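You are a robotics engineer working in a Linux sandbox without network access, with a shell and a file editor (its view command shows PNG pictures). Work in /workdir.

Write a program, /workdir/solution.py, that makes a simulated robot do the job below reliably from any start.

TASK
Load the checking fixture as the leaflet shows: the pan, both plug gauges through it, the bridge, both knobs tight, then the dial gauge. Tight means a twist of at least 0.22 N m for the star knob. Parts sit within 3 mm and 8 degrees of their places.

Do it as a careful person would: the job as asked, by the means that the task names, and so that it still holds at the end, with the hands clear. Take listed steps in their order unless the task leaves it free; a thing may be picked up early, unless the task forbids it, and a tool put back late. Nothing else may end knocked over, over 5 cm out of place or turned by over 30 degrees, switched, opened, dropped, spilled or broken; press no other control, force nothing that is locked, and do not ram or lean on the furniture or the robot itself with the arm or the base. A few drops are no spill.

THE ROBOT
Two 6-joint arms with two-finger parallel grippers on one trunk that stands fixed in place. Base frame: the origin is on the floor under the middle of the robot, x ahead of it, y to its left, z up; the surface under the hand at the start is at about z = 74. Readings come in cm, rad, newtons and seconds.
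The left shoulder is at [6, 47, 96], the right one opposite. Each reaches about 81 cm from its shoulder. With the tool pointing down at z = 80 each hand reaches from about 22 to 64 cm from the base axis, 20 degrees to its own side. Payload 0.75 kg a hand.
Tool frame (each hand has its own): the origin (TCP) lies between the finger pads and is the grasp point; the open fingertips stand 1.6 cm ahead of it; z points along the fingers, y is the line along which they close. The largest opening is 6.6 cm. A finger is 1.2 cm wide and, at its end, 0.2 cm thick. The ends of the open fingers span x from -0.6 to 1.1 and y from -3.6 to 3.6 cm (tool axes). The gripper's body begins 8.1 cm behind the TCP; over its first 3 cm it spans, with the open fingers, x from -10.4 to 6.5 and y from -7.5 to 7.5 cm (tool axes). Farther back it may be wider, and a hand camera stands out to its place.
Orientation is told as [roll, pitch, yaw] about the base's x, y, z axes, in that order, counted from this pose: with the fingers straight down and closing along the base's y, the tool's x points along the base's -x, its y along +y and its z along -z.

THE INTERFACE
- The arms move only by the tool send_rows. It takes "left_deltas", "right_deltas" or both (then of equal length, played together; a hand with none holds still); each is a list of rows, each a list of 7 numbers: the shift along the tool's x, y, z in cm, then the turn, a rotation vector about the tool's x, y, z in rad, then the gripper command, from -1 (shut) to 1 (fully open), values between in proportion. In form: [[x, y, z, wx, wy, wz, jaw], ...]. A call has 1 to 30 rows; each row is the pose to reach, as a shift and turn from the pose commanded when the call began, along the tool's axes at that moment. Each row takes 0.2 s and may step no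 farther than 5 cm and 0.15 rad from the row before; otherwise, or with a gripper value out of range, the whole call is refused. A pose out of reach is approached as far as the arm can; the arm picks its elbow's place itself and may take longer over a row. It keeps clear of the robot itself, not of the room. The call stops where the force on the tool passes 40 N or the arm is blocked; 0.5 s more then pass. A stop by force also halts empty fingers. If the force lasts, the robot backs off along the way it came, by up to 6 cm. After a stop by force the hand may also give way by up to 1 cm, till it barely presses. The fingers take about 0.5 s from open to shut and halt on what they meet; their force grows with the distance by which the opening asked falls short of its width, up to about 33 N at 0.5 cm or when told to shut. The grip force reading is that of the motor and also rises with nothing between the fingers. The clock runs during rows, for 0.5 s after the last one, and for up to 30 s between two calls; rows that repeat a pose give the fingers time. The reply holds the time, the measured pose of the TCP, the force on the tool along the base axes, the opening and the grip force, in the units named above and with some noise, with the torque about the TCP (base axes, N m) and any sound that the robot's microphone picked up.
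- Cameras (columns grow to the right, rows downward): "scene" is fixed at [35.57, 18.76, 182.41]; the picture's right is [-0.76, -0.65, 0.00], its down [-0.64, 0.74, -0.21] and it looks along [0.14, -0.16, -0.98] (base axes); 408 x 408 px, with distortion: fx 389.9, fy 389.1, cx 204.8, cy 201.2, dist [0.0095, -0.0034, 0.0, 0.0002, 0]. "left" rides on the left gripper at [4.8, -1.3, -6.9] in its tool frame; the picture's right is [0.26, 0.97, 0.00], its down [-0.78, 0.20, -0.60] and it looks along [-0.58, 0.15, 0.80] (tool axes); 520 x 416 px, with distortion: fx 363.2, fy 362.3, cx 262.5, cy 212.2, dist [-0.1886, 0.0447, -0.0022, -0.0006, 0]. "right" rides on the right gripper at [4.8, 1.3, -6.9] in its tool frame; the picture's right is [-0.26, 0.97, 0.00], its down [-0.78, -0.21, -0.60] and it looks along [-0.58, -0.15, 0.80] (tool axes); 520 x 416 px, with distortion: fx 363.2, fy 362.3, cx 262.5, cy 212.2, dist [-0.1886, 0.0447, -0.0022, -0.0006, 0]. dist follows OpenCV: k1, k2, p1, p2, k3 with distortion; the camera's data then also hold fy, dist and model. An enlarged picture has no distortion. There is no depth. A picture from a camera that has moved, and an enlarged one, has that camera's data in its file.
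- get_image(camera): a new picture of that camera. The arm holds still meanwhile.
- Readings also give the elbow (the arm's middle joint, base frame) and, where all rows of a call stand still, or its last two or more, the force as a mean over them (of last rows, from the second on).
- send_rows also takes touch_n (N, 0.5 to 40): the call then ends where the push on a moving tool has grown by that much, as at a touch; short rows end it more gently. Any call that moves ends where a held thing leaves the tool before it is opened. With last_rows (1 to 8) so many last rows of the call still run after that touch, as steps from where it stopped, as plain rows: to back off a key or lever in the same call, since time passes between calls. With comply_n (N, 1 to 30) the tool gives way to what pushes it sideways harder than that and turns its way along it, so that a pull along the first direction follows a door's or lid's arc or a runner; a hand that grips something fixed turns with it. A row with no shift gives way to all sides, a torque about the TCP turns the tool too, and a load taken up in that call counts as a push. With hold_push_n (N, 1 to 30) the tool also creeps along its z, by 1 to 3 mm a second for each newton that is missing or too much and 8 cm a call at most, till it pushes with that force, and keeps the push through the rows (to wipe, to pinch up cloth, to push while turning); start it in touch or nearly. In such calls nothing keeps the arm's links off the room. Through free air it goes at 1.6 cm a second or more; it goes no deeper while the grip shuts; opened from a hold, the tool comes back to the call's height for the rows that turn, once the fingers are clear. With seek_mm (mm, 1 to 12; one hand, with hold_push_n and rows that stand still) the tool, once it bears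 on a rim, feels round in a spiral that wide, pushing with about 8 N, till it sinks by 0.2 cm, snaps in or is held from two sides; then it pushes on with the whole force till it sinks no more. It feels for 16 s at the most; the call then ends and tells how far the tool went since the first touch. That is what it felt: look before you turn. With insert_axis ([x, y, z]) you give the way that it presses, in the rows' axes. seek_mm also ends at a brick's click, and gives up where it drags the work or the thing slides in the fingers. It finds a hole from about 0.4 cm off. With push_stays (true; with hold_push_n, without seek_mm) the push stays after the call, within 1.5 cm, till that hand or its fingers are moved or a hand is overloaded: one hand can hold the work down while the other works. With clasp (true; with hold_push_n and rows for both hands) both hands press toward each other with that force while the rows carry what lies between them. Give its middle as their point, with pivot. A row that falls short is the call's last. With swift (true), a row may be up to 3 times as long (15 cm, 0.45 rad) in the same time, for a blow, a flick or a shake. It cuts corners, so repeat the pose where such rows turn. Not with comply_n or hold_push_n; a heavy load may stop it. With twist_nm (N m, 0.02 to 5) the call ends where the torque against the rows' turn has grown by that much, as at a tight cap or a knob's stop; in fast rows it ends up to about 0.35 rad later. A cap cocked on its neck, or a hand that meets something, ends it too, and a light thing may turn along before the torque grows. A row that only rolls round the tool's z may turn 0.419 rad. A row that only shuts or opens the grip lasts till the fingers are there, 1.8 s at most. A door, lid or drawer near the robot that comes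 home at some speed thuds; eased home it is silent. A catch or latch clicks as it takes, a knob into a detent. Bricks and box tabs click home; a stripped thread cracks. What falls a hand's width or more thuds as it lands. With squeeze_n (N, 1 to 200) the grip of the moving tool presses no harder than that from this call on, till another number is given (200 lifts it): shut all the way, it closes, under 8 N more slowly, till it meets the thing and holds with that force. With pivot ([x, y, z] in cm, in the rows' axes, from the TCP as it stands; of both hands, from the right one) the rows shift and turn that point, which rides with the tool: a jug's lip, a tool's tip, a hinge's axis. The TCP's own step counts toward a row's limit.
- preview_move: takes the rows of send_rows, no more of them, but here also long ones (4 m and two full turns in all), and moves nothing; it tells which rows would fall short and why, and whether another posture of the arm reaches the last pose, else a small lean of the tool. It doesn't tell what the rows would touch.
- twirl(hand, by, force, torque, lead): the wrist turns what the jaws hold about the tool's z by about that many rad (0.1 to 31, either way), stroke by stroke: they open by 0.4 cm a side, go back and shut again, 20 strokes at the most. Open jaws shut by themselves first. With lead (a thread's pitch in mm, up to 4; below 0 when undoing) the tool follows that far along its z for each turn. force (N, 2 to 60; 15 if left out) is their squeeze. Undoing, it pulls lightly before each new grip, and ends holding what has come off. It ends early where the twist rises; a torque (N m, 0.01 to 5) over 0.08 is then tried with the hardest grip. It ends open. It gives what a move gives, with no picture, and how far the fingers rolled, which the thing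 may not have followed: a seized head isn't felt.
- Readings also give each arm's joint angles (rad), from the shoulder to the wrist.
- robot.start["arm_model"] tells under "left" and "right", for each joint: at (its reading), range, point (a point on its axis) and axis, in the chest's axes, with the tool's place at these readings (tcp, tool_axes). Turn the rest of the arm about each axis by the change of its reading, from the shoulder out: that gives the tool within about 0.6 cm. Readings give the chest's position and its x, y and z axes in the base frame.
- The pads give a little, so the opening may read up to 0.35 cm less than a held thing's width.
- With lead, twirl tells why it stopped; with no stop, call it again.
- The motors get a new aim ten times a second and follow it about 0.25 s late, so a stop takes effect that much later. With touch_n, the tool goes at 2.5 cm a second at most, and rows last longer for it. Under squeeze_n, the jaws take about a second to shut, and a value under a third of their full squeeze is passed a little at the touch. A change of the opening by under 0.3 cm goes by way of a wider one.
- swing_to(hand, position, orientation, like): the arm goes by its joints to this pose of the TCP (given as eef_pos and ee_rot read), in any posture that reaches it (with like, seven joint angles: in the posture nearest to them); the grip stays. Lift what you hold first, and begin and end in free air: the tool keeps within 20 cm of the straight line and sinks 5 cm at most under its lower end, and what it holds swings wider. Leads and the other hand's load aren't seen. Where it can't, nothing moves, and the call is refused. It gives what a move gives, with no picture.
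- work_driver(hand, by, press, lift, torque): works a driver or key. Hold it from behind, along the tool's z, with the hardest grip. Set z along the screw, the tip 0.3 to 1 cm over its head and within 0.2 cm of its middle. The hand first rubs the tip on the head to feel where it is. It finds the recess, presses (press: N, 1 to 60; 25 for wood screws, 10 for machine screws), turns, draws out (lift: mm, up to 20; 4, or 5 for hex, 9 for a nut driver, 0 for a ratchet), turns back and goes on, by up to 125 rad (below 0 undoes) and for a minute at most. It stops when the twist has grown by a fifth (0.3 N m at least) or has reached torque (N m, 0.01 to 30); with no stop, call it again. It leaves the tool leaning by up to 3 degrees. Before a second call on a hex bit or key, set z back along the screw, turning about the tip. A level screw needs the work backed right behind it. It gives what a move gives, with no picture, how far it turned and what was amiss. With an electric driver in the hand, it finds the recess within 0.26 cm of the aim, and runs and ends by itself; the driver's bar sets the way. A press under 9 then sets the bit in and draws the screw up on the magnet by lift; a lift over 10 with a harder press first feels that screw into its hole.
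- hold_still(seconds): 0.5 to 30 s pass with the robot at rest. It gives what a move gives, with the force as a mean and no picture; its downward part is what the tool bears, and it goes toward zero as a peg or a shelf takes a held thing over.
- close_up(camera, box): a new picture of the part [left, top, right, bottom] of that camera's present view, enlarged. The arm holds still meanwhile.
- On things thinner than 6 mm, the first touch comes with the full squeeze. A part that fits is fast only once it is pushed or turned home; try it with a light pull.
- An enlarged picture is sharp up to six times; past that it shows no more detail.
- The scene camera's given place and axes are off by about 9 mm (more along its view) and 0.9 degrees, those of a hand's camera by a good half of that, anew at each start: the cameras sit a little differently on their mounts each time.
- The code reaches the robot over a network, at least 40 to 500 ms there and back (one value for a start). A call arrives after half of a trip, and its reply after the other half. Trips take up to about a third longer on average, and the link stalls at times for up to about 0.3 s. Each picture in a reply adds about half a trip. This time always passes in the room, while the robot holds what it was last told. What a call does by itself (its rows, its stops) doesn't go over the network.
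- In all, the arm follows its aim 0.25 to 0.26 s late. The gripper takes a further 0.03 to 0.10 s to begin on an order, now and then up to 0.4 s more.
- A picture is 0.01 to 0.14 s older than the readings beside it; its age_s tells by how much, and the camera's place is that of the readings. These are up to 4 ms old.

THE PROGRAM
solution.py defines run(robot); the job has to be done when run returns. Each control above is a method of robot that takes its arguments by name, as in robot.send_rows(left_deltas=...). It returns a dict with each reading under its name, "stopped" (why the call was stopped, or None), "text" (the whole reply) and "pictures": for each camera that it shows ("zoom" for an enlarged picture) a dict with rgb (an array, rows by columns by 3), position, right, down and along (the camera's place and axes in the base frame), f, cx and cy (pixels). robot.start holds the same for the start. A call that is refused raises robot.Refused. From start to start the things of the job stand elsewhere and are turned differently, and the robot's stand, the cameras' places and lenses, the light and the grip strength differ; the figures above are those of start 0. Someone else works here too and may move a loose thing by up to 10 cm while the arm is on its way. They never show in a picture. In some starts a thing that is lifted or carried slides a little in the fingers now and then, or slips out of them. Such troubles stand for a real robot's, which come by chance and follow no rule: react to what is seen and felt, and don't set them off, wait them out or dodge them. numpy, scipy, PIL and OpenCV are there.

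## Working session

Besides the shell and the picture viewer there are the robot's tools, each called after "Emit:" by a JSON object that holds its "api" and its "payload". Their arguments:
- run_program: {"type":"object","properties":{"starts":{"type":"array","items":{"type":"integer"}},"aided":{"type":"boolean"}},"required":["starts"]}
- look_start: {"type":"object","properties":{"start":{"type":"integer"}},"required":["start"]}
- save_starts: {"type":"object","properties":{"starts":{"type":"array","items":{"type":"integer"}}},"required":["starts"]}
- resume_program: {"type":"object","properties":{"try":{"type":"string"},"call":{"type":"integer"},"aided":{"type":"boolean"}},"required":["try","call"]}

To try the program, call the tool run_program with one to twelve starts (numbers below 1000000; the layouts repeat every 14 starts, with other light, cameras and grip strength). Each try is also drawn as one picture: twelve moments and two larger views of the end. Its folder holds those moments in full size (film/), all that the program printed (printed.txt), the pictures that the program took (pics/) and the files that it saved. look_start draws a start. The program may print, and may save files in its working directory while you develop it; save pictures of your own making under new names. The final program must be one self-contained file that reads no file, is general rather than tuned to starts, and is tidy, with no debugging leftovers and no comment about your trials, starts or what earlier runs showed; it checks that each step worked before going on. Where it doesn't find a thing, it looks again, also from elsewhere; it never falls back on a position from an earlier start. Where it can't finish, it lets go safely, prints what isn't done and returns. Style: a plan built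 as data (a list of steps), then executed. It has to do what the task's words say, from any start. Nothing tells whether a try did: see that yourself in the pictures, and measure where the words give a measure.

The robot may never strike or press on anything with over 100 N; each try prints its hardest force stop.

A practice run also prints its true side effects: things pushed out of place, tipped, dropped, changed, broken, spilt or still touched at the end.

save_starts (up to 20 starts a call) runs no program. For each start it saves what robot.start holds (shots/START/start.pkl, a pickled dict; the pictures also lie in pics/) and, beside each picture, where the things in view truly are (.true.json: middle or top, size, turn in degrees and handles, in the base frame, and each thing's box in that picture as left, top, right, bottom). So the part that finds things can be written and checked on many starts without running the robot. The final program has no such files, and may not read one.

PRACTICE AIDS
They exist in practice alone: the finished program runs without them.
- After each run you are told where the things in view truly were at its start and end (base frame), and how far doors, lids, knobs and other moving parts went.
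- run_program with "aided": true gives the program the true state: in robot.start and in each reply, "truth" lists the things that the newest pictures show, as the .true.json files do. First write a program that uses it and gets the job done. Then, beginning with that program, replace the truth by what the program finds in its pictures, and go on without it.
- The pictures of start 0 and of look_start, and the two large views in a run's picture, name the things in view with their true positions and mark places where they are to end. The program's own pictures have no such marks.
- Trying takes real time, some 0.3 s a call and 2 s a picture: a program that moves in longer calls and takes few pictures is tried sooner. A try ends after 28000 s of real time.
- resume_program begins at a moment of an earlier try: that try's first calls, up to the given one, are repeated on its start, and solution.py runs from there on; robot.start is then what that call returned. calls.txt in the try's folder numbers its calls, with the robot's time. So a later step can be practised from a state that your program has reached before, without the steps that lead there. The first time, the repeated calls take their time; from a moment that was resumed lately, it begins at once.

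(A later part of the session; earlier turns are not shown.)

```bash
cd /workdir && cat src/f_arm.py && cat exp/tight.py && cat b.sh && cat dev/hook.py
```

```text
# ---------------------------------------------------------------- one arm
OPEN, EMPTY = 6.6, 0.07     # the jaws' widest opening, and the least that they read with something between them


class Trouble(Exception):
    """Something didn't go as planned; the step has to be taken up afresh."""


def fingers_of(tool, width):
    return [Body(FINGERS[s], pose(p=(0, s * width / 2, 0)), tool) for s in SIDES]


def weigh(told, noise):
    """Square root of an information matrix, once independent noise is added."""
    cover = np.linalg.inv(told + 1e-3 * np.eye(len(told))) + np.diag(np.square(noise))
    return np.linalg.inv(np.linalg.cholesky((cover + cover.T) / 2))


class Arm:
    """Knows where an arm truly is, and moves it in spite of its soft, sticky joints."""
    SAG = np.radians([0, 0.176, 0.085, 0, 0, 0])             # for each N m of weight
    DRAG = np.radians([0.15, 0.55, 0.55, 0.2, 0.3, 0.12])    # how far a moving joint trails its aim
    LOAD_DRAG = np.radians([0, 0.08, 0, 0, 0, 0])            # and how much farther for each N m
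    SHOULDER, WRIST = np.arange(6) == 1, np.arange(6) >= 3
    LOW = np.array([-1.9, -1.3, 0.3, -2.4, 0.3, -2.85])
    HIGH = np.array([1.9, 1.195, 2.7, 2.4, 2.1, 2.85])
    DOUBT = np.array([3, 3, 0.1, 1e-3, 1e-3, 0.03,                  # how far off the base may be,
                      0.007, 0.009, 0.009, 0.044, 0.044, 0.044,     # the joints' readings
                      0.7, 0.7, 0.7, 0.008, 0.008, 0.008])          # and the camera's mount

    def __init__(self, robot, name):
        start = robot.start
        self.robot, self.name = robot, name
        self.chain = Chain(start["arm_model"][name], start["chest position"])
        self.given_mount = inv(read_pose(start, name)) @ camera_pose(start["pictures"][name])
        self.errors, self.sightings = np.zeros(18), []
        self.base, self.offsets, self.mount = self.unpack(self.errors)
        self.bias = np.zeros((2, 6))
        self.opening, self.held, self.grip = OPEN, None, Body(None, pose(p=PAD))
        self.read(start)
        self.aim, self.aim_known = self.slack(), False

    # where it is
    def unpack(self, errors):
        """The base's pose, the joints' offsets and the camera's mount that these errors stand for."""
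        base, offsets, mount = errors.reshape(3, 6)
        return pose(rot(base[3:]), base[:3]), offsets, self.given_mount @ pose(rot(mount[3:]), mount[:3])

    def read(self, reply):
        """Takes in a reply. Its joint angles are rounded, so they are sharpened by its tool pose."""
        q = np.array(reply[self.name + "_joint angles"])[Chain.JOINTS]
        tool, points, axes = self.chain.links(q)
        told = read_pose(reply, self.name)
        jac = np.vstack([np.cross(axes, tool[:3, 3] - points).T / 0.012, axes.T / 0.001, np.eye(6) / 0.0006])
        shift, turn = told[:3, 3] - tool[:3, 3], rotvec(told[:3, :3] @ tool[:3, :3].T)
        miss = np.concatenate([shift / 0.012, turn / 0.001, np.zeros(6)])
        self.reading = q + np.linalg.solve(jac.T @ jac, jac.T @ miss)
        self.width, self.stop = reply[self.name + "_gripper_width"], reply.get("stopped") or ""
        self.twist = -told[:3, 2] @ reply[self.name + "_wrist_torque"]
        self.place()

    def place(self):
        self.q = self.reading + self.offsets
        self.tool = self.grip.parent = Body(None, self.tool_at(self.q))
        self.camera = Body(None, self.mount, self.tool)

    def calibrate(self):
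        """Fits the arm's errors to where its camera was seen to be: in the room, or (no reading) on the hand."""
        def misfit(errors):
            base, offsets, mount = self.unpack(errors)
            return np.concatenate([errors / self.DOUBT] + [
                weight @ twist(inv(seen) @ (mount if q is None else base @ self.chain.forward(q + offsets) @ mount))
                for q, seen, weight in self.sightings])
        for turn in range(5):
            miss = misfit(self.errors)
            jac = np.column_stack([(misfit(self.errors + 1e-6 * e) - miss) / 1e-6 for e in np.eye(18)])
            odd = np.square(miss[18:].reshape(-1, 6)).sum(1) * (turn > 1)
            trust = np.concatenate([np.ones(18), np.repeat(1 / (1 + odd / 30), 6)])
            self.errors = self.errors - np.linalg.solve(jac.T @ (jac * trust[:, None]), jac.T @ (miss * trust))
        self.base, self.offsets, self.mount = self.unpack(self.errors)
        self.place()

    @property
    def shoulder(self):
        return apply(self.base, self.chain.shoulder)

    def tool_at(self, q):
        return self.base @ self.chain.forward(q)

    def joints(self, t):
        return self.chain.inverse(inv(self.base) @ t)

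    def burden(self, q, kg):
        """How hard the shoulder works with so much in the hand: 0 while it lifts with ease, 1 where it barely can."""
        chain, slope = self.chain, q[..., 1] + q[..., 2]
        hand = np.cos(q[..., 4]) * np.sin(slope) + np.sin(q[..., 4]) * np.cos(q[..., 3]) * np.cos(slope)
        kg_cm = ((2.2 + kg) * chain.upper * np.sin(q[..., 1] + chain.crank) + (1.35 + kg) * chain.fore * np.sin(slope)
                 + (6.7 + kg * chain.hand) * hand)
        return np.maximum(kg_cm - 116, 0) / 15

    def strain(self, t, kg=0.0):
        """How awkward tool poses are for the arm; inf where they are beyond its reach or its strength."""
        t = inv(self.base) @ t
        q, far = self.chain.inverse(t), np.linalg.norm(self.chain.stretch(t), axis=-1)
        burden = self.burden(q, kg)
        cost = (0.5 * np.clip((far - 57) / 3, 0, 1) ** 2 + 0.3 * np.clip((32 - far) / 10, 0, 1) ** 2
                + 0.4 * np.clip((q[..., 1] - 1.15) / 0.045, 0, 1) ** 2
                + 0.4 * np.clip((0.8 - q[..., 4]) / 0.5, 0, 1) ** 2
                + 0.05 * q[..., 3] ** 2 + 0.015 * q[..., 5] ** 2 + 6 * burden ** 2)
        return np.where((far < 59.8) & (burden < 1) & (q > self.LOW).all(-1) & (q < self.HIGH).all(-1), cost, np.inf)

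    def limbs(self, q):
        _, points, axes = self.chain.links(q)
        return [Body(FOREARM, self.base @ pose(frame(b - a, axes[1]), b)) for a, b in (points[1:3], points[2:4])]

    def bulk(self, tool):
        return [Body(PALM, parent=tool), Body(LENS, self.given_mount, tool)]

    def bodies(self, q=None):
        """The arm's solids as it stands, or as it would stand with other joint angles."""
        tool = self.tool if q is None else Body(None, self.tool_at(q))
        return fingers_of(tool, self.width) + self.bulk(tool) + self.limbs(self.q if q is None else q)

    def solve(self, goal, point, q=None, lever=1.0):
        """Joint angles that take a point of the tool to its place at the goal pose.

        The waist is held still, and so is the elbow unless the shoulder is at its end."""
        q, goal = np.array(self.q if q is None else q), inv(self.base) @ goal
        weight = np.array([1, 1, 1, 1, 1, lever])
        for free in ([1, 3, 4, 5], [2, 3, 4, 5]):
            for _ in range(4):
                tool, points, axes = self.chain.links(q)
                at = apply(tool, point)
                jac = (np.hstack([np.cross(axes, at - points), axes]) * weight)[free].T
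                miss = np.concatenate([apply(goal, point) - at, rotvec(goal[:3, :3] @ tool[:3, :3].T)]) * weight
                q[free] += np.linalg.solve(jac.T @ jac + 1e-4 * np.eye(4), jac.T @ miss)
            if q[1] <= self.HIGH[1]:
                break
            q[1] = self.HIGH[1]
        return q

    def column(self, goal, point, heights, lever=1.0):
        """Postures that take a point of the tool to these heights above its place at the goal."""
        return [self.solve(shifted(goal, EZ * h), point, lever=lever) for h in heights]

    def raised(self, q, by):
        """Joint angles with the tool about so much higher, by the shoulder alone."""
        reach = np.hypot(*(self.chain.forward(q)[:2, 3] - self.chain.shoulder[:2]))
        return q - self.SHOULDER * by / reach

    # how it moves
    def lag(self, q, way):
        """Where the joints come to rest beside their aims after moving this way (0: not moving)."""
        tool, points, axes = self.chain.links(q)
        weight = np.zeros(6)
        masses = ((0.8, points[1:3].mean(0), 2), (0.9, points[2:4].mean(0), 3), (0.9, apply(tool, -12.5 * EZ), 6))
        for kg, at, count in masses:
            weight[:count] += (np.cross(at - points, -0.0981 * kg * EZ) * axes).sum(1)[:count]
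        learnt = (self.bias[0] * (1 - way) + self.bias[1] * (1 + way)) / 2
        return self.SAG * weight - way * (self.DRAG + self.LOAD_DRAG * np.abs(weight)) + learnt

    def slack(self):
        """The aims that leave no pull in the joints as they stand."""
        return self.reading - self.lag(self.q, np.zeros(6))

    def play(self, aims, **options):
        """Sends joint aims as rows. Tells whether they ran to their end."""
        rows, last = [], self.aim
        only_rolls = np.abs(np.array(aims) - last)[:, :5].max() < 1e-6
        for aim in aims:
            shift, turn = gap(self.chain.forward(last), self.chain.forward(aim))
            steps = abs(aim[5] - last[5]) / 0.41 if only_rolls else max(shift / 4.6, turn / 0.138)
            rows += list(np.linspace(last, aim, 2 + int(steps))[1:])
            last = aim
        for i in range(0, len(rows), 30):
            origin = inv(self.chain.forward(self.aim))
            deltas = [[*map(float, twist(origin @ self.chain.forward(aim))), float(2 * self.opening / OPEN - 1)]
                      for aim in rows[i:i + 30]]
            reply = self.robot.send_rows(**{self.name + "_deltas": deltas}, **options)
            self.read(reply)
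            if self.stop:
                self.aim, self.aim_known = self.slack(), False
                return False
            self.aim = rows[i + len(deltas) - 1]
            self.aim_known &= "out of reach" not in reply["text"]
        return True

    def follow(self, path):
        """Leads the joints along a path, a row for each point, and learns from where they end."""
        way, last, aims = np.zeros(6), self.q, []
        for q in path:
            way, last = np.where(np.abs(q - last) > 1e-5, np.sign(q - last), way), q
            aims.append(q - self.offsets - self.lag(q, way))
        ended = self.play(aims + aims[-1:])
        if ended:
            miss = np.clip(self.q - last, -0.012, 0.012) * 0.8
            self.bias = np.clip(self.bias + miss * [way <= 0, way >= 0], -0.025, 0.025)
        return ended

    def glide(self, path, pace=1.0):
        """Moves through free air along a path of joint angles, easing in and out. A burdened shoulder rises slowly."""
        path = np.vstack([self.q, path])
        poses = [self.chain.forward(q) for q in path]
        steps = np.array([gap(a, b) for a, b in zip(poses, poses[1:])]) / [4.0, 0.125]
        steps = np.maximum(steps.max(1), np.abs(np.diff(path, axis=0)).max(1) / 0.16) / pace
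        if self.held:
            burden = self.burden(path[:-1], KILOS.get(self.held.kind, 0.0))
            steps = np.maximum(steps, -np.diff(path[:, 1]) * burden / 0.0035)
        along = np.concatenate([[0], np.cumsum(steps + 1e-9)])
        count = int(np.ceil(along[-1] + min(3, 2 * np.sqrt(along[-1]))))
        speed = np.minimum(1, np.minimum(np.arange(count) + 0.7, count - np.arange(count) - 0.6) / 3)
        marks = np.cumsum(speed) / speed.sum() * along[-1]
        if not self.follow(np.column_stack([np.interp(marks, along, joint) for joint in path.T])):
            raise Trouble(f"the {self.name} arm was stopped on its way")

    def rest(self):
        """Lets the joints stand where they are, with no pull left in them."""
        self.follow([self.q])

    def set_jaws(self, opening, **options):
        self.opening = float(np.clip(opening, 0, OPEN))
        self.play([self.aim] * 2, **options)

    def renew_aim(self):
        """After a stop the commanded pose is known only roughly: in free air, set it anew."""
        aim = self.slack()
        t = self.chain.forward(aim)
        turn = Rotation.from_matrix(t[:3, :3] @ np.diag([-1.0, 1, -1])).as_euler("xyz")
        try:
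            reply = self.robot.swing_to(hand=self.name, position=t[:3, 3].tolist(), orientation=turn.tolist(),
                                        like=np.insert(aim, 2, 0).tolist())
        except self.robot.Refused:
            return
        self.read(reply)
        self.aim, self.aim_known = aim, not self.stop

    def miss(self, goal, point, lever):
        """How far from its place at the goal a point of the tool would land if the shoulder alone were lowered."""
        q = self.solve(goal, point, lever=lever)
        landing = self.tool_at(np.where(self.SHOULDER, q, self.q))
        askew = rotvec(self.tool_at(q)[:3, :3] @ landing[:3, :3].T)[2]
        return np.hypot(np.linalg.norm(apply(landing, point) - apply(goal, point)), askew * lever)

    def urge(self, q, moving):
        """One small step toward joint angles; only the moving joints are pulled past their friction."""
        way = np.clip((q - self.q) / 0.002, -1, 1) * moving
        return self.play([q - self.offsets - self.lag(q, way)] * 2)

    def settle(self, goal, point, within=0.15):
        """Takes a point of the tool the last millimetres down to its place at the goal, and rests there.

        Returns how far above that place it ends."""
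        last, extra, rested = np.inf, 0.0, False
        for _ in range(12):
            off = apply(self.tool.pose, point) - apply(goal, point)
            moving = np.where(self.WRIST, 0.6 * (np.hypot(*off[:2]) > within), off[2] > 0.22)
            last, extra = off[2], min(extra + 0.0025, 0.01) if off[2] > last - 0.05 else 0.0
            if off[2] < -0.4:
                self.glide(self.column(goal, point, [0.5, 1.0, 0.4]), 0.08)
            elif moving.any():
                q = self.solve(shifted(goal, EZ * off[2] * (1 - 0.6 * moving[1])), point)
                self.urge(q + extra * (moving == 1) * (q > self.q + 1e-4), moving)
            elif rested:
                return off[2]
            else:
                self.rest()
            rested = off[2] >= -0.4 and not moving.any()
        self.rest()
        return (apply(self.tool.pose, point) - apply(goal, point))[2]

    def spin(self, axis, point, by, pace):
        """Joint aims that turn the tool about a line of its own, by pace rad a row."""
        tool = self.tool.pose
        angles = np.linspace(0, by, int(abs(by) / pace) + 2)
        path = self.joints(np.array([tool @ turned(np.eye(4), axis * a, point) for a in angles]))
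        way = np.clip(np.diff(path, axis=0) / 0.002, -1, 1)
        return self.aim + path[1:] - path[0] + way * self.DRAG

    def trim(self, goal, point, within, lever=1.0):
        """Sets the wrist so that lowering the shoulder alone takes a point of the tool to its place at the goal."""
        for _ in range(5):
            if self.miss(goal, point, lever) > within:
                self.urge(np.where(self.WRIST, self.solve(goal, point, lever=lever), self.q), 0.6 * self.WRIST)
def run(robot):
    spy=start_dev(robot)
    try:
        job=restore(); a=job.arms[1]; a.set_jaws(5.6); job.things.remove(a.held); a.held=None
        for name in ('left knob',):
            down=shifted(job.seat(name),-EZ*THREAD)
            arm,tools,axis=job.stroke(down[:3,3]+EZ*1.45); tools=tools[3:]
            arm.opening=5.6
            job.travel(arm,arm.solve(shifted(tools[0],EZ*4.0),TIPS,arm.joints(tools[0])))
            arm.glide(arm.column(tools[0],TIPS,[3.0,2.0,1.0,0.3]),0.15); arm.settle(tools[0],TIPS,0.2)
            q0=arm.q[5]
            def state(tag,pic=True):
                r=spy.last; T=r[arm.name+'_wrist_torque']; F=r[arm.name+'_wrist_force']; k={}
                if pic:
                    r=spy.get_image(camera=arm.name)
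                    ks=[t for t in r['truth'] if 'knob' in t['name']]
                    k=min(ks,key=lambda t:np.linalg.norm(np.array(t['centre'])-down[:3,3])) if ks else {}
                log(tag,f'turn {np.degrees(arm.q[5]-q0):.1f} lag {np.degrees(arm.aim[5]-arm.reading[5]):.2f} twist {arm.twist:.2f} F {np.hypot(*F[:2]):.0f} w {arm.width}',k.get('yaw',''))
            state('open'); arm.set_jaws(0.0); state('shut')
            e=np.eye(6)[5]
            for i,d in enumerate([0.2]*3+[0.1]*7+[0.04]*22+[-0.05]*16):
                arm.play([arm.aim+e*d/2,arm.aim+e*d]); state(i,i%2==0)
            arm.set_jaws(5.6); state('open'); job.rise(arm,5.0)
    except Exception:
        log(traceback.format_exc()); _print('CRASH')
#!/bin/bash
# dev build: b.sh [main]
cd /workdir; cat src/*.py dev/hook.py ${1:-exp/main.py} > solution.py; python3 -m py_compile solution.py && OMP_NUM_THREADS=1 python3 -c "import solution"


# ================= dev hooks (not part of the final program)
import pickle, time, os, io, glob, traceback, sys
np.set_printoptions(precision=2, suppress=True, linewidth=200)
cv2.setNumThreads(1)
G = globals()
class Spy:
    def __init__(s, robot):
        s._r, s.start, s.Refused, s.n, s.t = robot, robot.start, robot.Refused, 0, robot.start.get('time_s', 0)
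        s.calls = open('calls_dev.txt', 'w', buffering=1); s.last = robot.start
    def __getattr__(s, name):
        f = getattr(s._r, name)
        def g(**kw):
            s.n += 1
            r = f(**kw)
            if 'time_s' in r and 'left_eef_pos' in r:
                s.t = r['time_s']; s.last = r
                h = kw.get('hand') or ('left' if 'left_deltas' in kw else 'right')
                s.calls.write(f"{s.n} {s.t} {name} {h} n{len(kw.get(h+'_deltas',[]))} p{r[h+'_eef_pos']} F{r[h+'_wrist_force']} T{r[h+'_wrist_torque']} w{r[h+'_gripper_width']} g{r[h+'_grip_force']} q{r[h+'_joint angles']}\n")
                extra = [l for l in r['text'].split('\n') if not l.startswith(('time_s', 'left_', 'right_', 'chest', 'left joints allow', 'right joints allow', 'stops so far', 'stopped in'))]
                if extra or r['stopped'] and 'torque grew' not in r['stopped']: log('  !', name, r['stopped'], extra)
            return r
        return g
SPY = None; LOGF = None; PIC = [0]
def log(*a):
    print(f'[{SPY.n} {SPY.t:.0f}s]', *a, file=LOGF)
def overlay(view, bodies, scene):
    im = (255 * (view.rgb / 255.) ** .75).astype(np.uint8)
    for b in bodies:
        e = Edges(view, b, scene)
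        if not len(e.uv): continue
        e.search(4); w = e.match(2.0)[2]
        for p, k in zip(e.uv, w):
            cv2.circle(im, tuple(np.round(p * 16).astype(int).tolist()), 14, (0, 255, 255) if k > .3 else (255, 0, 0), -1, cv2.LINE_AA, 4)
    out = np.zeros((416, im.shape[1], 3), np.uint8); out[:im.shape[0]] = im[:416]
    return out
def shot(tag, views, bodies, scene):
    os.makedirs('dbg', exist_ok=True)
    cv2.imwrite(f'dbg/{SPY.n:04d}_{tag}.jpg', np.hstack([overlay(v, bodies, scene) for v in views])[:, :, ::-1], [1, 90])
class P(pickle.Pickler):
    def persistent_id(s, o):
        if isinstance(o, Spy): return 'SPY'
        return NAMES.get(id(o))
class U(pickle.Unpickler):
    def persistent_load(s, n): return eval(n, G)
    def load(s):
        r = super().load(); c = r[0]
        if not hasattr(c, 'stand'): c.stand = Thing(STAND); c.place_stand(0.0); c.things.insert(0, c.stand)
        return r
NAMES = {}
for _k, _v in list(G.items()):
    if isinstance(_v, (Shape, Kind)) or (isinstance(_v, type) and _v.__module__ == Body.__module__ and _k[0] != '_'):
        NAMES[id(_v)] = _k
        if isinstance(_v, Kind): NAMES[id(_v.shape)] = _k + '.shape'
for _k in SIDES: NAMES[id(FINGERS[_k])] = f'FINGERS[{_k}]'
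View.__getstate__ = lambda s: (cv2.imencode('.jpg', s.rgb, [1, 97, cv2.IMWRITE_JPEG_SAMPLING_FACTOR, cv2.IMWRITE_JPEG_SAMPLING_FACTOR_444])[1], s.f, s.centre, s.camera, s.tint, s.arms)
View.__setstate__ = lambda s, st: View.__init__(s, st[0] if st[0].ndim == 3 else cv2.imdecode(st[0], 1), *st[1:])
def dump(name, obj):
    os.makedirs('dbg', exist_ok=True)
    with open(f'dbg/{name}.pkl', 'wb') as f: P(f).dump(obj)
def key_of(r): return '_'.join(f'{x:.0f}' for x in (r['time_s'], *r['left_eef_pos'], *r['right_eef_pos']))
def checkpoint(cell, tag):
    cell.arms[0].rest()
    dump(f'ck_{SPY.n:04d}', (cell, SPY.n, {k: SPY.last[k] for k in ('time_s', 'left_eef_pos', 'right_eef_pos')}))
    log('CHECKPOINT', tag)
def restore():
    path = open('/workdir/dev/resume.txt').read().strip()
    cell, SPY.n, _ = U(open(path, 'rb')).load()
    if not isinstance(SPY.n, int): SPY.n = int(os.path.basename(path)[:4])
    else: log('resumed', _, {k: SPY.start[k] for k in _})
    return cell
def desc(b):
    t = b.pose
    return f'{b.kind.name[:6]} {b.middle} tilt {np.degrees(np.arccos(np.clip(t[2,2],-1,1))):.1f}'
def tw(t):
    x = twist(t); return f'{x[:3]*10}mm {np.degrees(x[3:])}deg'
def after(cls, name):
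    def deco(h):
        f = getattr(cls, name)
        def g(self, *a, **k):
            it = h(self, *a, **k); next(it)
            try: r = f(self, *a, **k)
            except Trouble:
                LAST['draw'] = False
                if name in ('inspect', 'check_unmoved'): shot('FAIL' + name, LOOKS[-2:], [a[1]], self.things); log('fail', name, desc(a[1]), LAST.get('score'))
                raise
            try: it.send(r)
            except StopIteration: pass
            return r
        setattr(cls, name, g)
    return deco
@after(Cell, 'find')
def _(c, kind, ov, arm=None):
    r = yield
    log('find', kind.name, desc(c.things[-1]) if r else 'NONE')
@after(Cell, 'sight')
def _(c, arm, rough):
    r = yield
    if not r: log('sight failed', arm.name)
@after(Cell, 'calibrate')
def _(c, hand):
    yield
    arm = c.arms[HANDS.index(hand)]
    res = np.array([twist(inv(seen) @ (arm.mount if q is None else arm.tool_at(q + arm.offsets) @ arm.mount)) for q, seen, w in arm.sightings])
    chi = [float(np.square(w @ r).sum().round()) * (-1 if q is None else 1) for r, (q, _, w) in zip(res, arm.sightings)]
    e = arm.errors; log('calibrated', arm.name, 'base', e[:3], np.degrees(e[3:6]), 'off', np.degrees(e[6:12]), 'mount', e[12:15], np.degrees(e[15:]), 'chi', chi)
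@after(Handler, 'inspect')
def _(c, arm, part, toward=None):
    b = part.middle
    yield
    views = LOOKS[-2:]
    log('inspect', arm.name, desc(part), 'moved', part.middle - b, f'low {part.lowest - TABLE:.2f} score {agreement(views, part, c.things):.2f}')
    shot('inspect', views, [part], c.things)
@after(Route, 'first')
def _(r):
    yield
    def d(x):
        T = r.tool(x); g = r.grips[x[3]]
        return f'{HANDS[x[1]][0]}@{x[0] if x[0] < r.source else "s" + str(x[0] - r.source)}({T[0,3]:.0f},{T[1,3]:.0f}) lean{np.degrees(np.arccos(np.clip(-T[2,2],-1,1))):.0f} a{np.degrees(np.arccos(np.clip(-g[2,2],-1,1))):.0f} o{r.openings[x]-r.widths[x[3]]:.1f} c{r.costs[x]:.1f}'
    log('route', r.part.kind.name[:6], f'{r.total:.1f}', ' > '.join(map(d, r.easiest()[1])))
@after(Handler, 'pick')
def _(c, route, choice):
    yield
    log('picked', route.part.kind.name, 'width', c.arms[choice[1]].width, 'of', route.widths[choice[3]])
LOOKS = []; LAST = {}
@after(Handler, 'check_unmoved')
def _(*a):
    yield
@after(Cell, 'look')
def _(c, *a, **k):
    v = yield
    LOOKS.append(v); del LOOKS[:-3]
    if LAST.get('keep'):
        f = io.BytesIO(); P(f).dump((c, LOOKS, LAST['keep'][-1])); LAST['state'] = f.getvalue()
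def keeper(name):
    f = getattr(Handler, name)
    def g(c, *a):
        LAST.setdefault('keep', []).append(a); LAST['state'] = None
        try: return f(c, *a)
        finally:
            LAST['keep'].pop()
            if LAST['state'] and LOGF is not sys.stdout: os.makedirs('dbg', exist_ok=True); open(f'dbg/{SPY.n:04d}_{name}.pkl', 'wb').write(LAST['state'])
            LAST['state'] = None
    setattr(Handler, name, g)
for _n in ('gauge_grip', 'locate', 'inspect', 'check_unmoved'): keeper(_n)
_agreement = agreement
def agreement(views, body, scene):
    s = _agreement(views, body, scene); LAST['score'] = s
    if LAST.get('draw'): LAST['im'] = [overlay(v, [body], scene) for v in views]
    return s
def save(tag, ims):
    os.makedirs('dbg', exist_ok=True); cv2.imwrite(f'dbg/{SPY.n:04d}_{tag}.jpg', np.hstack(ims)[:, :, ::-1], [1, 90])
@after(Handler, 'gauge_grip')
def _(c, arm, watcher):
    part = arm.held; b = inv(arm.grip.pose) @ part.pose; LAST['draw'] = True
    ok = yield
    LAST['draw'] = False
    log('gauge', 'W' if watcher else 'S', desc(part), f"score {LAST['score']:.2f}", 'change', tw(inv(arm.grip.pose) @ part.pose @ inv(b)) if ok else 'REJECTED')
    save('gauge', LAST['im'])
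@after(Handler, 'locate')
def _(c, part, target, cams):
    b = part.middle
    yield
    log('located', desc(part), 'in fixture', apply(inv(c.fixture.pose), part.pose[:3, 3]), 'moved', part.middle - b, f"score {LAST['score']:.2f}")
    shot('locate', LOOKS[-len(cams):], [part], c.things)
@after(Arm, 'settle')
def _(arm, goal, point, within=0):
    n = SPY.n
    yield
    log('settle', SPY.n - n, (apply(arm.tool.pose, point) - apply(goal, point)) * 10)
SCREW = []
@after(Job, 'screw')
def _(c, name, tight):
    SCREW[:] = [c, name]
    yield
    SCREW.clear()
@after(Job, 'way_left')
def _(c, arm, name):
    r = yield
    k = c.seated[name]
    log('way_left', name, r, 'reckoned', k.pose[2, 3] - c.seat(name)[2, 3] + THREAD); shot('wayleft', LOOKS[-2:], [k], c.things); dump(f'{SPY.n:04d}_wayleft', (c, LOOKS, (arm, name)))
@after(Job, 'turn_knob')
def _(c, arm, tools, axis, left, tight):
    TURNS[:] = ['']
    r = yield
    log('turned', r, TURNS.pop())
TURNS = []
@after(Job, 'look_over')
def _(c):
    yield
    shot('over', LOOKS[-1:], list(c.seated.values()), c.things); dump('over', (c, LOOKS))
@after(Arm, 'play')
def _(arm, aims, **k):
    q0, w0 = arm.q, arm.width
    r = yield
    if TURNS and 'twist_nm' in k:
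        TURNS[0] += f" {np.degrees(abs(arm.q[5] - q0[5])):.0f}:{arm.twist * 100:.0f}{'T' if 'torque' in arm.stop else 'X' if arm.stop else ''}" + (f'(w{arm.width})' if arm.width < 3 else '')
@after(Job, 'stroke')
def _(c, centre):
    arm, tools, axis = yield
    log('stroke', arm.name, (len(tools) - 1) * 10, axis, 'lean', np.degrees(np.arccos(-tools[[0, len(tools) // 2, -1], 2, 2])))
@after(Job, 'sits')
def _(c, part, name, lower=0.0):
    r = yield
    d = part.middle - apply(c.seat(name), part.shape.centre) + EZ * lower
    if np.linalg.norm(d) < 3: log('sits', name, r, d * 10)
_print = print
def print(*a, **k):
    if 'file' in k or LOGF is None or LOGF is sys.stdout: return _print(*a, **k)
    log('PRINT', *a)
@after(Arm, 'trim')
def _(arm, goal, point, within, lever=1.0):
    n = SPY.n
    yield
    q = arm.q.copy(); q[1] = arm.solve(goal, point, lever=lever)[1]; t = arm.tool_at(q)
    log('trim', SPY.n - n, 'calls; miss', (apply(t, point) - apply(goal, point)) * 10, np.degrees(rotvec(t[:3, :3] @ goal[:3, :3].T)), f'above {(apply(arm.tool.pose, point) - apply(goal, point))[2]:.2f}')
@after(Handler, 'press_down')
def _(c, arm, goal, point, entry, lever):
    n = SPY.n; PRESS[:] = [goal, point]
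    r = yield
    PRESS.clear(); log('press', SPY.n - n, f'calls; above {r:.2f} off', (apply(arm.tool.pose, point) - apply(goal, point)) * 10, np.degrees(rotvec(arm.tool.pose[:3, :3] @ goal[:3, :3].T)), 'F', SPY.last[arm.name + '_wrist_force'])
@after(Arm, 'follow')
def _(arm, path):
    q0 = arm.q
    yield
    SPY.calls.write(f'     moved {np.degrees(path[-1] - q0)} miss {np.degrees(arm.q - path[-1])} lag {np.degrees(arm.reading - arm.aim)}\n')
PRESS = []
@after(Arm, 'urge')
def _(arm, q, moving):
    q0 = arm.q
    yield
    SPY.calls.write(f'     urged {np.degrees(q - q0)} went {np.degrees(arm.q - q0)} lag {np.degrees(arm.reading - arm.aim)}\n')
    if PRESS:
        goal, point = PRESS
        SPY.calls.write(f"     P {SPY.n} {(apply(arm.tool.pose, point) - apply(goal, point)) * 10} {np.degrees(rotvec(arm.tool.pose[:3, :3] @ goal[:3, :3].T))} Fz {SPY.last[arm.name + '_wrist_force'][2]}\n")
def truth(name):
    return [(t['centre'], t['yaw'], t['tilt']) + tuple((k, v) for k, v in t.items() if k not in ('name', 'centre', 'yaw', 'tilt', 'size', 'box', 'foot_top_z')) for t in SPY.last.get('truth', []) if name in t['name']]
def start_dev(robot):
    global SPY, LOGF
    SPY = Spy(robot); LOGF = open('log.txt', 'w', buffering=1)
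    return SPY
```

```bash
cd /workdir && ls runs | tail -20 && for r in runs/029* runs/030* runs/031*; do echo == $r; cut -c1-110 $r/log.txt | head -120; done
```

```text
025_start222
025_start223
026_start221
027_start219
028_start217
028_start224
028_start225
028_start226
028_start227
028_start228
028_start229
028_start230
028_start231
028_start232
028_start233
028_start234
029_start229
030_start229
031_start229
032_start221
== runs/029_start229
[868 1856s] resumed {'time_s': 1856.3, 'left_eef_pos': [54.14, 13.0, 87.83], 'right_eef_pos': [17.45, -65.68, 
[868 1856s] stroke left 110 [0.28 0.   0.96] lean [20.2  21.96 19.87]
[871 1867s] settle 1 [-0.73  0.27  0.35]
[874 1870s] left knob open0 roll 60.8 aim 57.7 torque -0.008 w 5.59 171.0 {'name': 'star knob', 'centre': [52.
[877 1874s] left knob open1 roll 60.0 aim 56.5 torque 0.052 w 5.59 171.0 
[880 1878s] left knob open2 roll 58.4 aim 55.4 torque 0.025 w 5.59 171.0 
[883 1882s] left knob shut roll 58.3 aim 55.4 torque -0.099 w 3.24 171.0 
[886 1886s] left knob 0 roll 58.1 aim 54.8 torque 0.054 w 3.24 171.0 
[889 1891s] left knob 1 roll 57.9 aim 54.2 torque 0.110 w 3.24 171.0 
[892 1895s] left knob 2 roll 57.5 aim 53.7 torque 0.100 w 3.23 170.0 
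[895 1899s] left knob 3 roll 56.9 aim 53.1 torque 0.134 w 3.23 170.0 
[898 1903s] left knob 4 roll 56.2 aim 52.5 torque 0.086 w 3.23 169.0 
[901 1907s] left knob 5 roll 56.0 aim 52.0 torque 0.157 w 3.23 169.0 
[904 1911s] left knob 6 roll 55.2 aim 51.4 torque 0.153 w 3.23 169.0 
[907 1915s] left knob 7 roll 55.0 aim 50.8 torque 0.164 w 3.23 168.0 
[910 1919s] left knob 8 roll 54.2 aim 50.2 torque 0.218 w 3.23 168.0 
[913 1923s] left knob 9 roll 53.7 aim 49.7 torque 0.225 w 3.23 167.0 
[916 1927s] left knob 10 roll 53.0 aim 49.1 torque 0.212 w 3.23 167.0 
[919 1932s] left knob 11 roll 52.7 aim 48.5 torque 0.169 w 3.23 167.0 
[922 1936s] left knob 12 roll 52.0 aim 47.9 torque 0.169 w 3.21 166.0 
[925 1940s] left knob 13 roll 51.5 aim 47.4 torque 0.190 w 3.21 166.0 
[928 1946s] stroke right 300 [0. 0. 1.] lean [0. 0. 0.]
[935 1970s] settle 3 [-0.02  0.5  -0.49]
[938 1973s] right knob open0 roll -146.8 aim -149.6 torque 0.031 w 5.59 132.0 {'name': 'star knob', 'centre': 
[941 1977s] right knob open1 roll -145.3 aim -148.5 torque 0.039 w 5.59 132.0 
[944 1981s] right knob open2 roll -144.6 aim -147.3 torque 0.027 w 5.59 132.0 
[947 1986s] right knob shut roll -144.1 aim -147.3 torque 0.052 w 3.19 132.0 
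[950 1990s] right knob 0 roll -144.1 aim -146.7 torque 0.158 w 3.19 132.0 
[953 1994s] right knob 1 roll -143.7 aim -146.2 torque 0.193 w 3.19 132.0 
[956 1998s] right knob 2 roll -143.3 aim -145.6 torque 0.275 w 3.19 132.0 
[959 2002s] right knob 3 roll -142.8 aim -145.0 torque 0.280 w 3.19 132.0 
[962 2006s] right knob 4 roll -142.3 aim -144.4 torque 0.262 w 3.19 132.0 
[965 2010s] right knob 5 roll -141.8 aim -143.9 torque 0.244 w 3.21 132.0 
[968 2014s] right knob 6 roll -141.4 aim -143.3 torque 0.282 w 3.21 132.0 
[971 2018s] right knob 7 roll -141.0 aim -142.7 torque 0.349 w 3.21 132.0 
[974 2022s] right knob 8 roll -140.3 aim -142.1 torque 0.330 w 3.21 132.0 
[977 2026s] right knob 9 roll -139.9 aim -141.6 torque 0.326 w 3.21 132.0 
[980 2030s] right knob 10 roll -139.2 aim -141.0 torque 0.376 w 3.23 132.0 
[983 2034s] right knob 11 roll -138.5 aim -140.4 torque 0.377 w 3.23 131.0 
[986 2038s] right knob 12 roll -138.1 aim -139.9 torque 0.294 w 3.23 131.0 
[989 2042s] right knob 13 roll -137.4 aim -139.3 torque 0.353 w 3.23 131.0 
== runs/030_start229
[868 1856s] resumed {'time_s': 1856.3, 'left_eef_pos': [54.14, 13.0, 87.83], 'right_eef_pos': [17.45, -65.68, 
[868 1856s] stroke left 110 [0.28 0.   0.96] lean [20.2  21.96 19.87]
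[872 1868s] settle 2 [-0.09 -0.35 -1.27]
[873 1868s] l open turn -0.0 twist -0.06 T [0.2, 0.1, 0.01] F [6.5, -6.4, 0.5] w 5.59 171.0
[875 1871s] l shut turn 0.0 twist -0.05 T [0.44, 0.23, 0.12] F [7.6, -9.0, 2.5] w 3.25 171.0
[877 1873s] l 0 turn 2.3 twist 0.12 T [0.34, 0.15, 0.25] F [11.5, -12.8, 1.6] w 3.24 171.0
[879 1875s] l 1 turn 4.6 twist 0.23 T [0.19, 0.1, 0.32] F [10.1, -12.0, 2.6] w 3.23 170.0
[881 1878s] l 2 turn 7.5 twist 0.21 T [0.23, 0.13, 0.31] F [11.8, -13.3, -0.2] w 3.23 169.0
[883 1880s] l 3 turn 10.2 twist 0.27 T [0.09, 0.13, 0.32] F [13.0, -14.3, 0.2] w 3.23 166.0
[885 1882s] l 4 turn 13.0 twist 0.27 T [0.2, 0.25, 0.35] F [10.8, -12.1, 2.0] w 3.23 164.0
[887 1884s] l 5 turn 15.9 twist 0.27 T [0.24, 0.19, 0.36] F [11.4, -12.5, 0.7] w 3.23 161.0
[889 1887s] l 6 turn 18.9 twist 0.27 T [0.15, 0.15, 0.33] F [9.7, -11.1, -0.8] w 3.23 159.0
[891 1889s] l 7 turn 21.3 twist 0.29 T [0.1, 0.23, 0.32] F [11.6, -12.1, -0.3] w 3.23 156.0
[892 1891s] l 8 turn 24.5 twist 0.31 T [0.09, 0.06, 0.36] F [7.6, -8.3, -2.6] w 3.23 
[894 1893s] l 9 turn 27.3 twist 0.26 T [0.29, 0.15, 0.36] F [10.2, -11.7, 0.7] w 3.23 151.0
[895 1895s] l 10 turn 30.1 twist 0.31 T [0.32, 0.08, 0.43] F [10.8, -11.4, 0.5] w 3.24 
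[896 1897s] l 11 turn 32.9 twist 0.31 T [0.34, 0.0, 0.44] F [4.2, -5.2, -2.9] w 3.24 
[898 1898s] l 12 turn 35.4 twist 0.38 T [0.12, 0.25, 0.4] F [7.9, -8.8, 0.8] w 3.24 145.0
[899 1901s] l 13 turn 38.1 twist 0.32 T [0.12, 0.23, 0.34] F [7.5, -8.1, 1.8] w 3.24 
[900 1902s] l 14 turn 41.3 twist 0.39 T [0.07, 0.09, 0.42] F [6.2, -6.5, 0.5] w 3.25 
[902 1904s] l 15 turn 44.1 twist 0.34 T [0.1, 0.14, 0.36] F [6.2, -7.2, 0.8] w 3.29 140.0
[903 1906s] l 16 turn 47.2 twist 0.25 T [0.11, 0.19, 0.26] F [4.9, -5.3, 0.1] w 3.3 
[904 1908s] l 17 turn 50.7 twist 0.19 T [-0.02, -0.21, 0.24] F [-3.3, 2.0, -0.1] w 3.3 
[906 1909s] l 18 turn 53.6 twist 0.15 T [-0.1, -0.13, 0.16] F [-8.7, 7.6, 0.5] w 3.29 139.0
[907 1912s] l 19 turn 56.6 twist 0.13 T [0.0, -0.11, 0.16] F [-8.2, 7.4, -0.4] w 3.25 
[908 1913s] l 20 turn 59.5 twist 0.13 T [0.03, 0.03, 0.14] F [-7.3, 5.3, 0.3] w 3.23 
[910 1915s] l 21 turn 62.1 twist 0.16 T [-0.08, -0.14, 0.19] F [-10.3, 8.8, 0.1] w 3.21 139.0
[911 1917s] l 22 turn 64.9 twist 0.15 T [-0.16, -0.11, 0.15] F [-12.0, 11.1, 0.8] w 3.19 
[912 1918s] l 23 turn 67.4 twist 0.28 T [-0.11, -0.13, 0.31] F [-13.5, 11.1, 0.2] w 3.19 
[914 1920s] l 24 turn 70.0 twist 0.33 T [-0.07, -0.15, 0.38] F [-14.5, 11.9, 0.7] w 3.21 138.0
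[915 1922s] l 25 turn 72.7 twist 0.36 T [-0.07, -0.04, 0.38] F [-14.2, 10.9, -1.1] w 3.23 
[916 1924s] l 26 turn 75.8 twist 0.37 T [0.14, 0.3, 0.33] F [-9.9, 7.8, 0.0] w 3.24 
[918 1926s] l 27 turn 78.4 twist 0.38 T [-0.04, 0.04, 0.38] F [-10.4, 9.9, 0.1] w 3.25 137.0
[920 1928s] l open turn 79.8 twist -0.00 T [-0.1, -0.16, 0.03] F [-8.7, 8.3, -1.4] w 5.55 137.0
[921 1931s] stroke right 300 [0. 0. 1.] lean [0. 0. 0.]
[927 1954s] settle 2 [-0.63  0.94 -0.96]
[928 1954s] r open turn -0.0 twist 0.01 T [-0.05, 0.18, 0.02] F [5.3, 2.7, -1.1] w 5.59 132.0
[930 1956s] r shut turn 0.2 twist 0.02 T [-0.32, 0.12, 0.04] F [4.2, 2.4, 0.5] w 3.21 132.0
[932 1958s] r 0 turn 1.5 twist 0.26 T [0.08, -0.15, 0.25] F [-4.2, -4.2, 0.3] w 3.19 132.0
[934 1960s] r 1 turn 4.0 twist 0.42 T [0.04, -0.02, 0.42] F [-3.5, -2.0, -0.7] w 3.19 132.0
[936 1963s] r 2 turn 6.7 twist 0.52 T [0.12, 0.07, 0.52] F [0.1, -1.5, 0.8] w 3.23 132.0
[938 1965s] r 3 turn 9.8 twist 0.41 T [-0.11, 0.07, 0.42] F [4.8, 2.5, 0.1] w 3.24 132.0
[940 1967s] r 4 turn 12.6 twist 0.44 T [-0.04, 0.09, 0.45] F [6.9, 2.3, -0.7] w 3.25 132.0
[942 1970s] r 5 turn 15.8 twist 0.40 T [-0.12, 0.19, 0.42] F [10.7, 5.6, -0.1] w 3.29 132.0
[944 1972s] r 6 turn 19.2 twist 0.28 T [0.04, -0.04, 0.28] F [3.4, -0.8, 0.1] w 3.25 132.0
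[946 1974s] r 7 turn 20.9 twist 0.52 T [-0.05, -0.21, 0.51] F [0.5, -1.2, -1.6] w 3.24 132.0
[947 1977s] r 8 turn 24.4 twist 0.35 T [-0.13, -0.03, 0.35] F [4.1, 0.2, -0.5] w 3.19 
[949 1978s] r 9 turn 27.5 twist 0.38 T [0.05, -0.05, 0.38] F [5.1, -0.3, 0.3] w 3.18 131.0
[950 1980s] r 10 turn 30.1 twist 0.41 T [-0.01, -0.04, 0.41] F [4.9, -1.0, -1.5] w 3.18 
[951 1982s] r 11 turn 33.0 twist 0.42 T [-0.02, 0.03, 0.42] F [6.7, 0.1, 0.4] w 3.18 
[953 1984s] r 12 turn 35.5 twist 0.47 T [-0.03, -0.02, 0.47] F [9.2, 0.4, 0.2] w 3.13 131.0
[954 1986s] r 13 turn 37.5 twist 0.72 T [-0.04, -0.06, 0.72] F [8.0, -0.7, -0.7] w 3.12 
[955 1988s] r 14 turn 42.5 twist 0.18 T [0.11, -0.21, 0.17] F [-0.3, -6.7, -3.1] w 2.95 
[957 1990s] r 15 turn 45.0 twist 0.33 T [0.1, -0.22, 0.32] F [2.8, -5.2, -1.2] w 2.91 131.0
[958 1992s] r 16 turn 47.8 twist 0.34 T [-0.33, 0.16, 0.36] F [15.2, 1.8, 2.5] w 2.86 
[959 1994s] r 17 turn 50.5 twist 0.33 T [-0.01, -0.29, 0.32] F [-4.3, -9.5, -3.7] w 2.81 
[961 1995s] r 18 turn 52.5 twist 0.52 T [-0.3, 0.2, 0.54] F [11.2, -0.4, -0.4] w 2.81 131.0
[962 1997s] r 19 turn 57.2 twist 0.18 T [0.01, -0.25, 0.17] F [0.4, -7.2, -0.1] w 2.62 
[963 1999s] r 20 turn 60.1 twist 0.18 T [-0.26, 0.16, 0.2] F [6.5, -3.6, 0.6] w 2.5 
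[965 2001s] r 21 turn 62.4 twist 0.30 T [-0.15, -0.03, 0.3] F [6.4, -4.1, 6.2] w 2.43 131.0
[966 2004s] r 22 turn 65.6 twist 0.22 T [0.12, -0.04, 0.21] F [-7.6, -12.8, 0.0] w 2.33 
[967 2006s] r 23 turn 67.7 twist 0.39 T [-0.05, -0.05, 0.39] F [-3.4, -10.2, 0.2] w 2.29 
[969 2008s] r 24 turn 72.2 twist 0.06 T [-0.13, 0.36, 0.08] F [4.7, -8.0, 5.8] w 2.06 131.0
[970 2010s] r 25 turn 74.8 twist 0.16 T [0.11, 0.06, 0.16] F [-4.9, -13.4, 3.5] w 1.91 
[971 2011s] r 26 turn 77.5 twist 0.23 T [0.11, -0.02, 0.22] F [-6.5, -14.4, 7.1] w 1.78 
[973 2013s] r 27 turn 80.5 twist 0.20 T [0.11, 0.04, 0.2] F [-9.1, -15.1, 5.5] w 1.66 131.0
[975 2015s] r open turn 80.0 twist 0.05 T [-0.13, 0.13, 0.06] F [-3.1, -2.2, -0.4] w 5.55 131.0
== runs/031_start229
[868 1856s] resumed {'time_s': 1856.3, 'left_eef_pos': [54.14, 13.0, 87.83], 'right_eef_pos': [17.45, -65.68, 
[868 1856s] stroke right 300 [0. 0. 1.] lean [0. 0. 0.]
[874 1876s] settle 3 [0.48 1.23 1.64]
[875 1876s] open turn 0.0 lag 0.13 twist -0.02 F 8 w 5.59 132.0
[877 1878s] shut turn -0.0 lag 0.14 twist 0.03 F 3 w 3.3 132.0
[879 1880s] 0 turn -1.1 lag -1.06 twist -0.31 F 9 w 3.3 132.0
[880 1883s] 1 turn -3.2 lag -1.24 twist -0.34 F 2 w 3.3 
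[882 1884s] 2 turn -5.6 lag -1.15 twist -0.31 F 2 w 3.3 133.0
[883 1886s] 3 turn -8.2 lag -0.82 twist -0.26 F 1 w 3.29 
[885 1887s] 4 turn -10.5 lag -0.82 twist -0.18 F 1 w 3.27 133.0
[886 1889s] 5 turn -12.7 lag -0.90 twist -0.18 F 1 w 3.25 
[888 1891s] 6 turn -15.4 lag -0.47 twist -0.21 F 2 w 3.23 133.0
[889 1893s] 7 turn -17.0 lag -1.17 twist -0.32 F 1 w 3.21 
[891 1894s] 8 turn -18.8 lag -1.69 twist -0.36 F 1 w 3.21 134.0
[892 1896s] 9 turn -21.0 lag -1.77 twist -0.46 F 3 w 3.21 
[894 1898s] 10 turn -26.9 lag -1.59 twist -0.44 F 10 w 3.25 135.0
[895 1900s] 11 turn -31.9 lag -2.32 twist -0.60 F 4 w 3.29 
[897 1901s] 12 turn -38.3 lag -1.65 twist -0.37 F 15 w 3.24 136.0
[898 1903s] 13 turn -44.0 lag -1.70 twist -0.44 F 15 w 3.19 
[900 1905s] 14 turn -50.9 lag -0.54 twist -0.08 F 7 w 3.21 136.0
[901 1907s] 15 turn -56.1 lag -1.05 twist -0.30 F 2 w 3.23 
[903 1908s] 16 turn -61.1 lag -1.79 twist -0.42 F 8 w 3.25 137.0
[904 1910s] 17 turn -66.7 lag -1.92 twist -0.54 F 12 w 3.29 
[906 1912s] 18 turn -79.8 lag -0.27 twist -0.04 F 4 w 3.23 137.0
[907 1914s] 19 turn -90.1 lag -1.41 twist -0.37 F 5 w 3.25 
[909 1915s] 20 turn -101.7 lag -1.27 twist -0.25 F 11 w 3.24 138.0
[910 1918s] 21 turn -113.5 lag -0.93 twist -0.22 F 12 w 3.23 
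[912 1919s] 22 turn -124.1 lag -1.78 twist -0.46 F 9 w 3.25 139.0
[913 1921s] 23 turn -115.6 lag 1.19 twist 0.21 F 7 w 3.23 
[915 1922s] 24 turn -104.9 lag 1.92 twist 0.43 F 10 w 3.25 139.0
[916 1924s] 25 turn -93.2 lag 1.68 twist 0.34 F 20 w 3.21 
[918 1926s] 26 turn -82.8 lag 2.72 twist 0.59 F 18 w 3.19 138.0
[919 1928s] 27 turn -70.5 lag 1.92 twist 0.39 F 19 w 3.19 
[921 1929s] 28 turn -65.1 lag 2.21 twist 0.40 F 12 w 3.21 138.0
[922 1931s] 29 turn -59.6 lag 2.44 twist 0.48 F 16 w 3.19 
[924 1933s] 30 turn -52.5 lag 1.06 twist 0.18 F 9 w 3.21 138.0
[925 1935s] 31 turn -47.4 lag 1.70 twist 0.37 F 10 w 3.23 
[927 1936s] 32 turn -42.5 lag 2.54 twist 0.53 F 6 w 3.27 137.0
[928 1938s] 33 turn -36.5 lag 2.26 twist 0.47 F 8 w 3.29 
[930 1940s] 34 turn -30.6 lag 2.09 twist 0.43 F 14 w 3.21 137.0
[931 1942s] 35 turn -23.5 lag 0.72 twist 0.03 F 3 w 3.23 
[933 1943s] 36 turn -21.4 lag 0.93 twist 0.07 F 5 w 3.21 137.0
[934 1945s] 37 turn -19.4 lag 1.24 twist 0.24 F 15 w 3.21 
[936 1947s] 38 turn -17.6 lag 1.70 twist 0.32 F 6 w 3.23 136.0
[937 1949s] 39 turn -15.6 lag 1.94 twist 0.41 F 7 w 3.23 
[939 1950s] 40 turn -13.7 lag 2.37 twist 0.47 F 3 w 3.25 136.0
[940 1952s] 41 turn -11.1 lag 2.11 twist 0.47 F 14 w 3.27 
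[942 1954s] 42 turn -9.2 lag 2.48 twist 0.49 F 3 w 3.29 136.0
[943 1956s] 43 turn -7.2 lag 2.76 twist 0.53 F 1 w 3.29 
[945 1957s] 44 turn -3.3 lag 1.17 twist 0.27 F 11 w 3.25 135.0
[946 1959s] 45 turn -2.0 lag 2.15 twist 0.38 F 10 w 3.25 
[948 1961s] 46 turn 0.9 lag 1.51 twist 0.27 F 12 w 3.21 135.0
[949 1963s] 47 turn 3.3 lag 1.40 twist 0.28 F 12 w 3.19 
[951 1964s] 48 turn 5.3 lag 1.72 twist 0.32 F 12 w 3.18 135.0
[952 1966s] 49 turn 7.4 lag 1.94 twist 0.41 F 12 w 3.18 
[954 1968s] open turn 8.8 lag 0.50 twist 0.04 F 3 w 5.58 134.0
```

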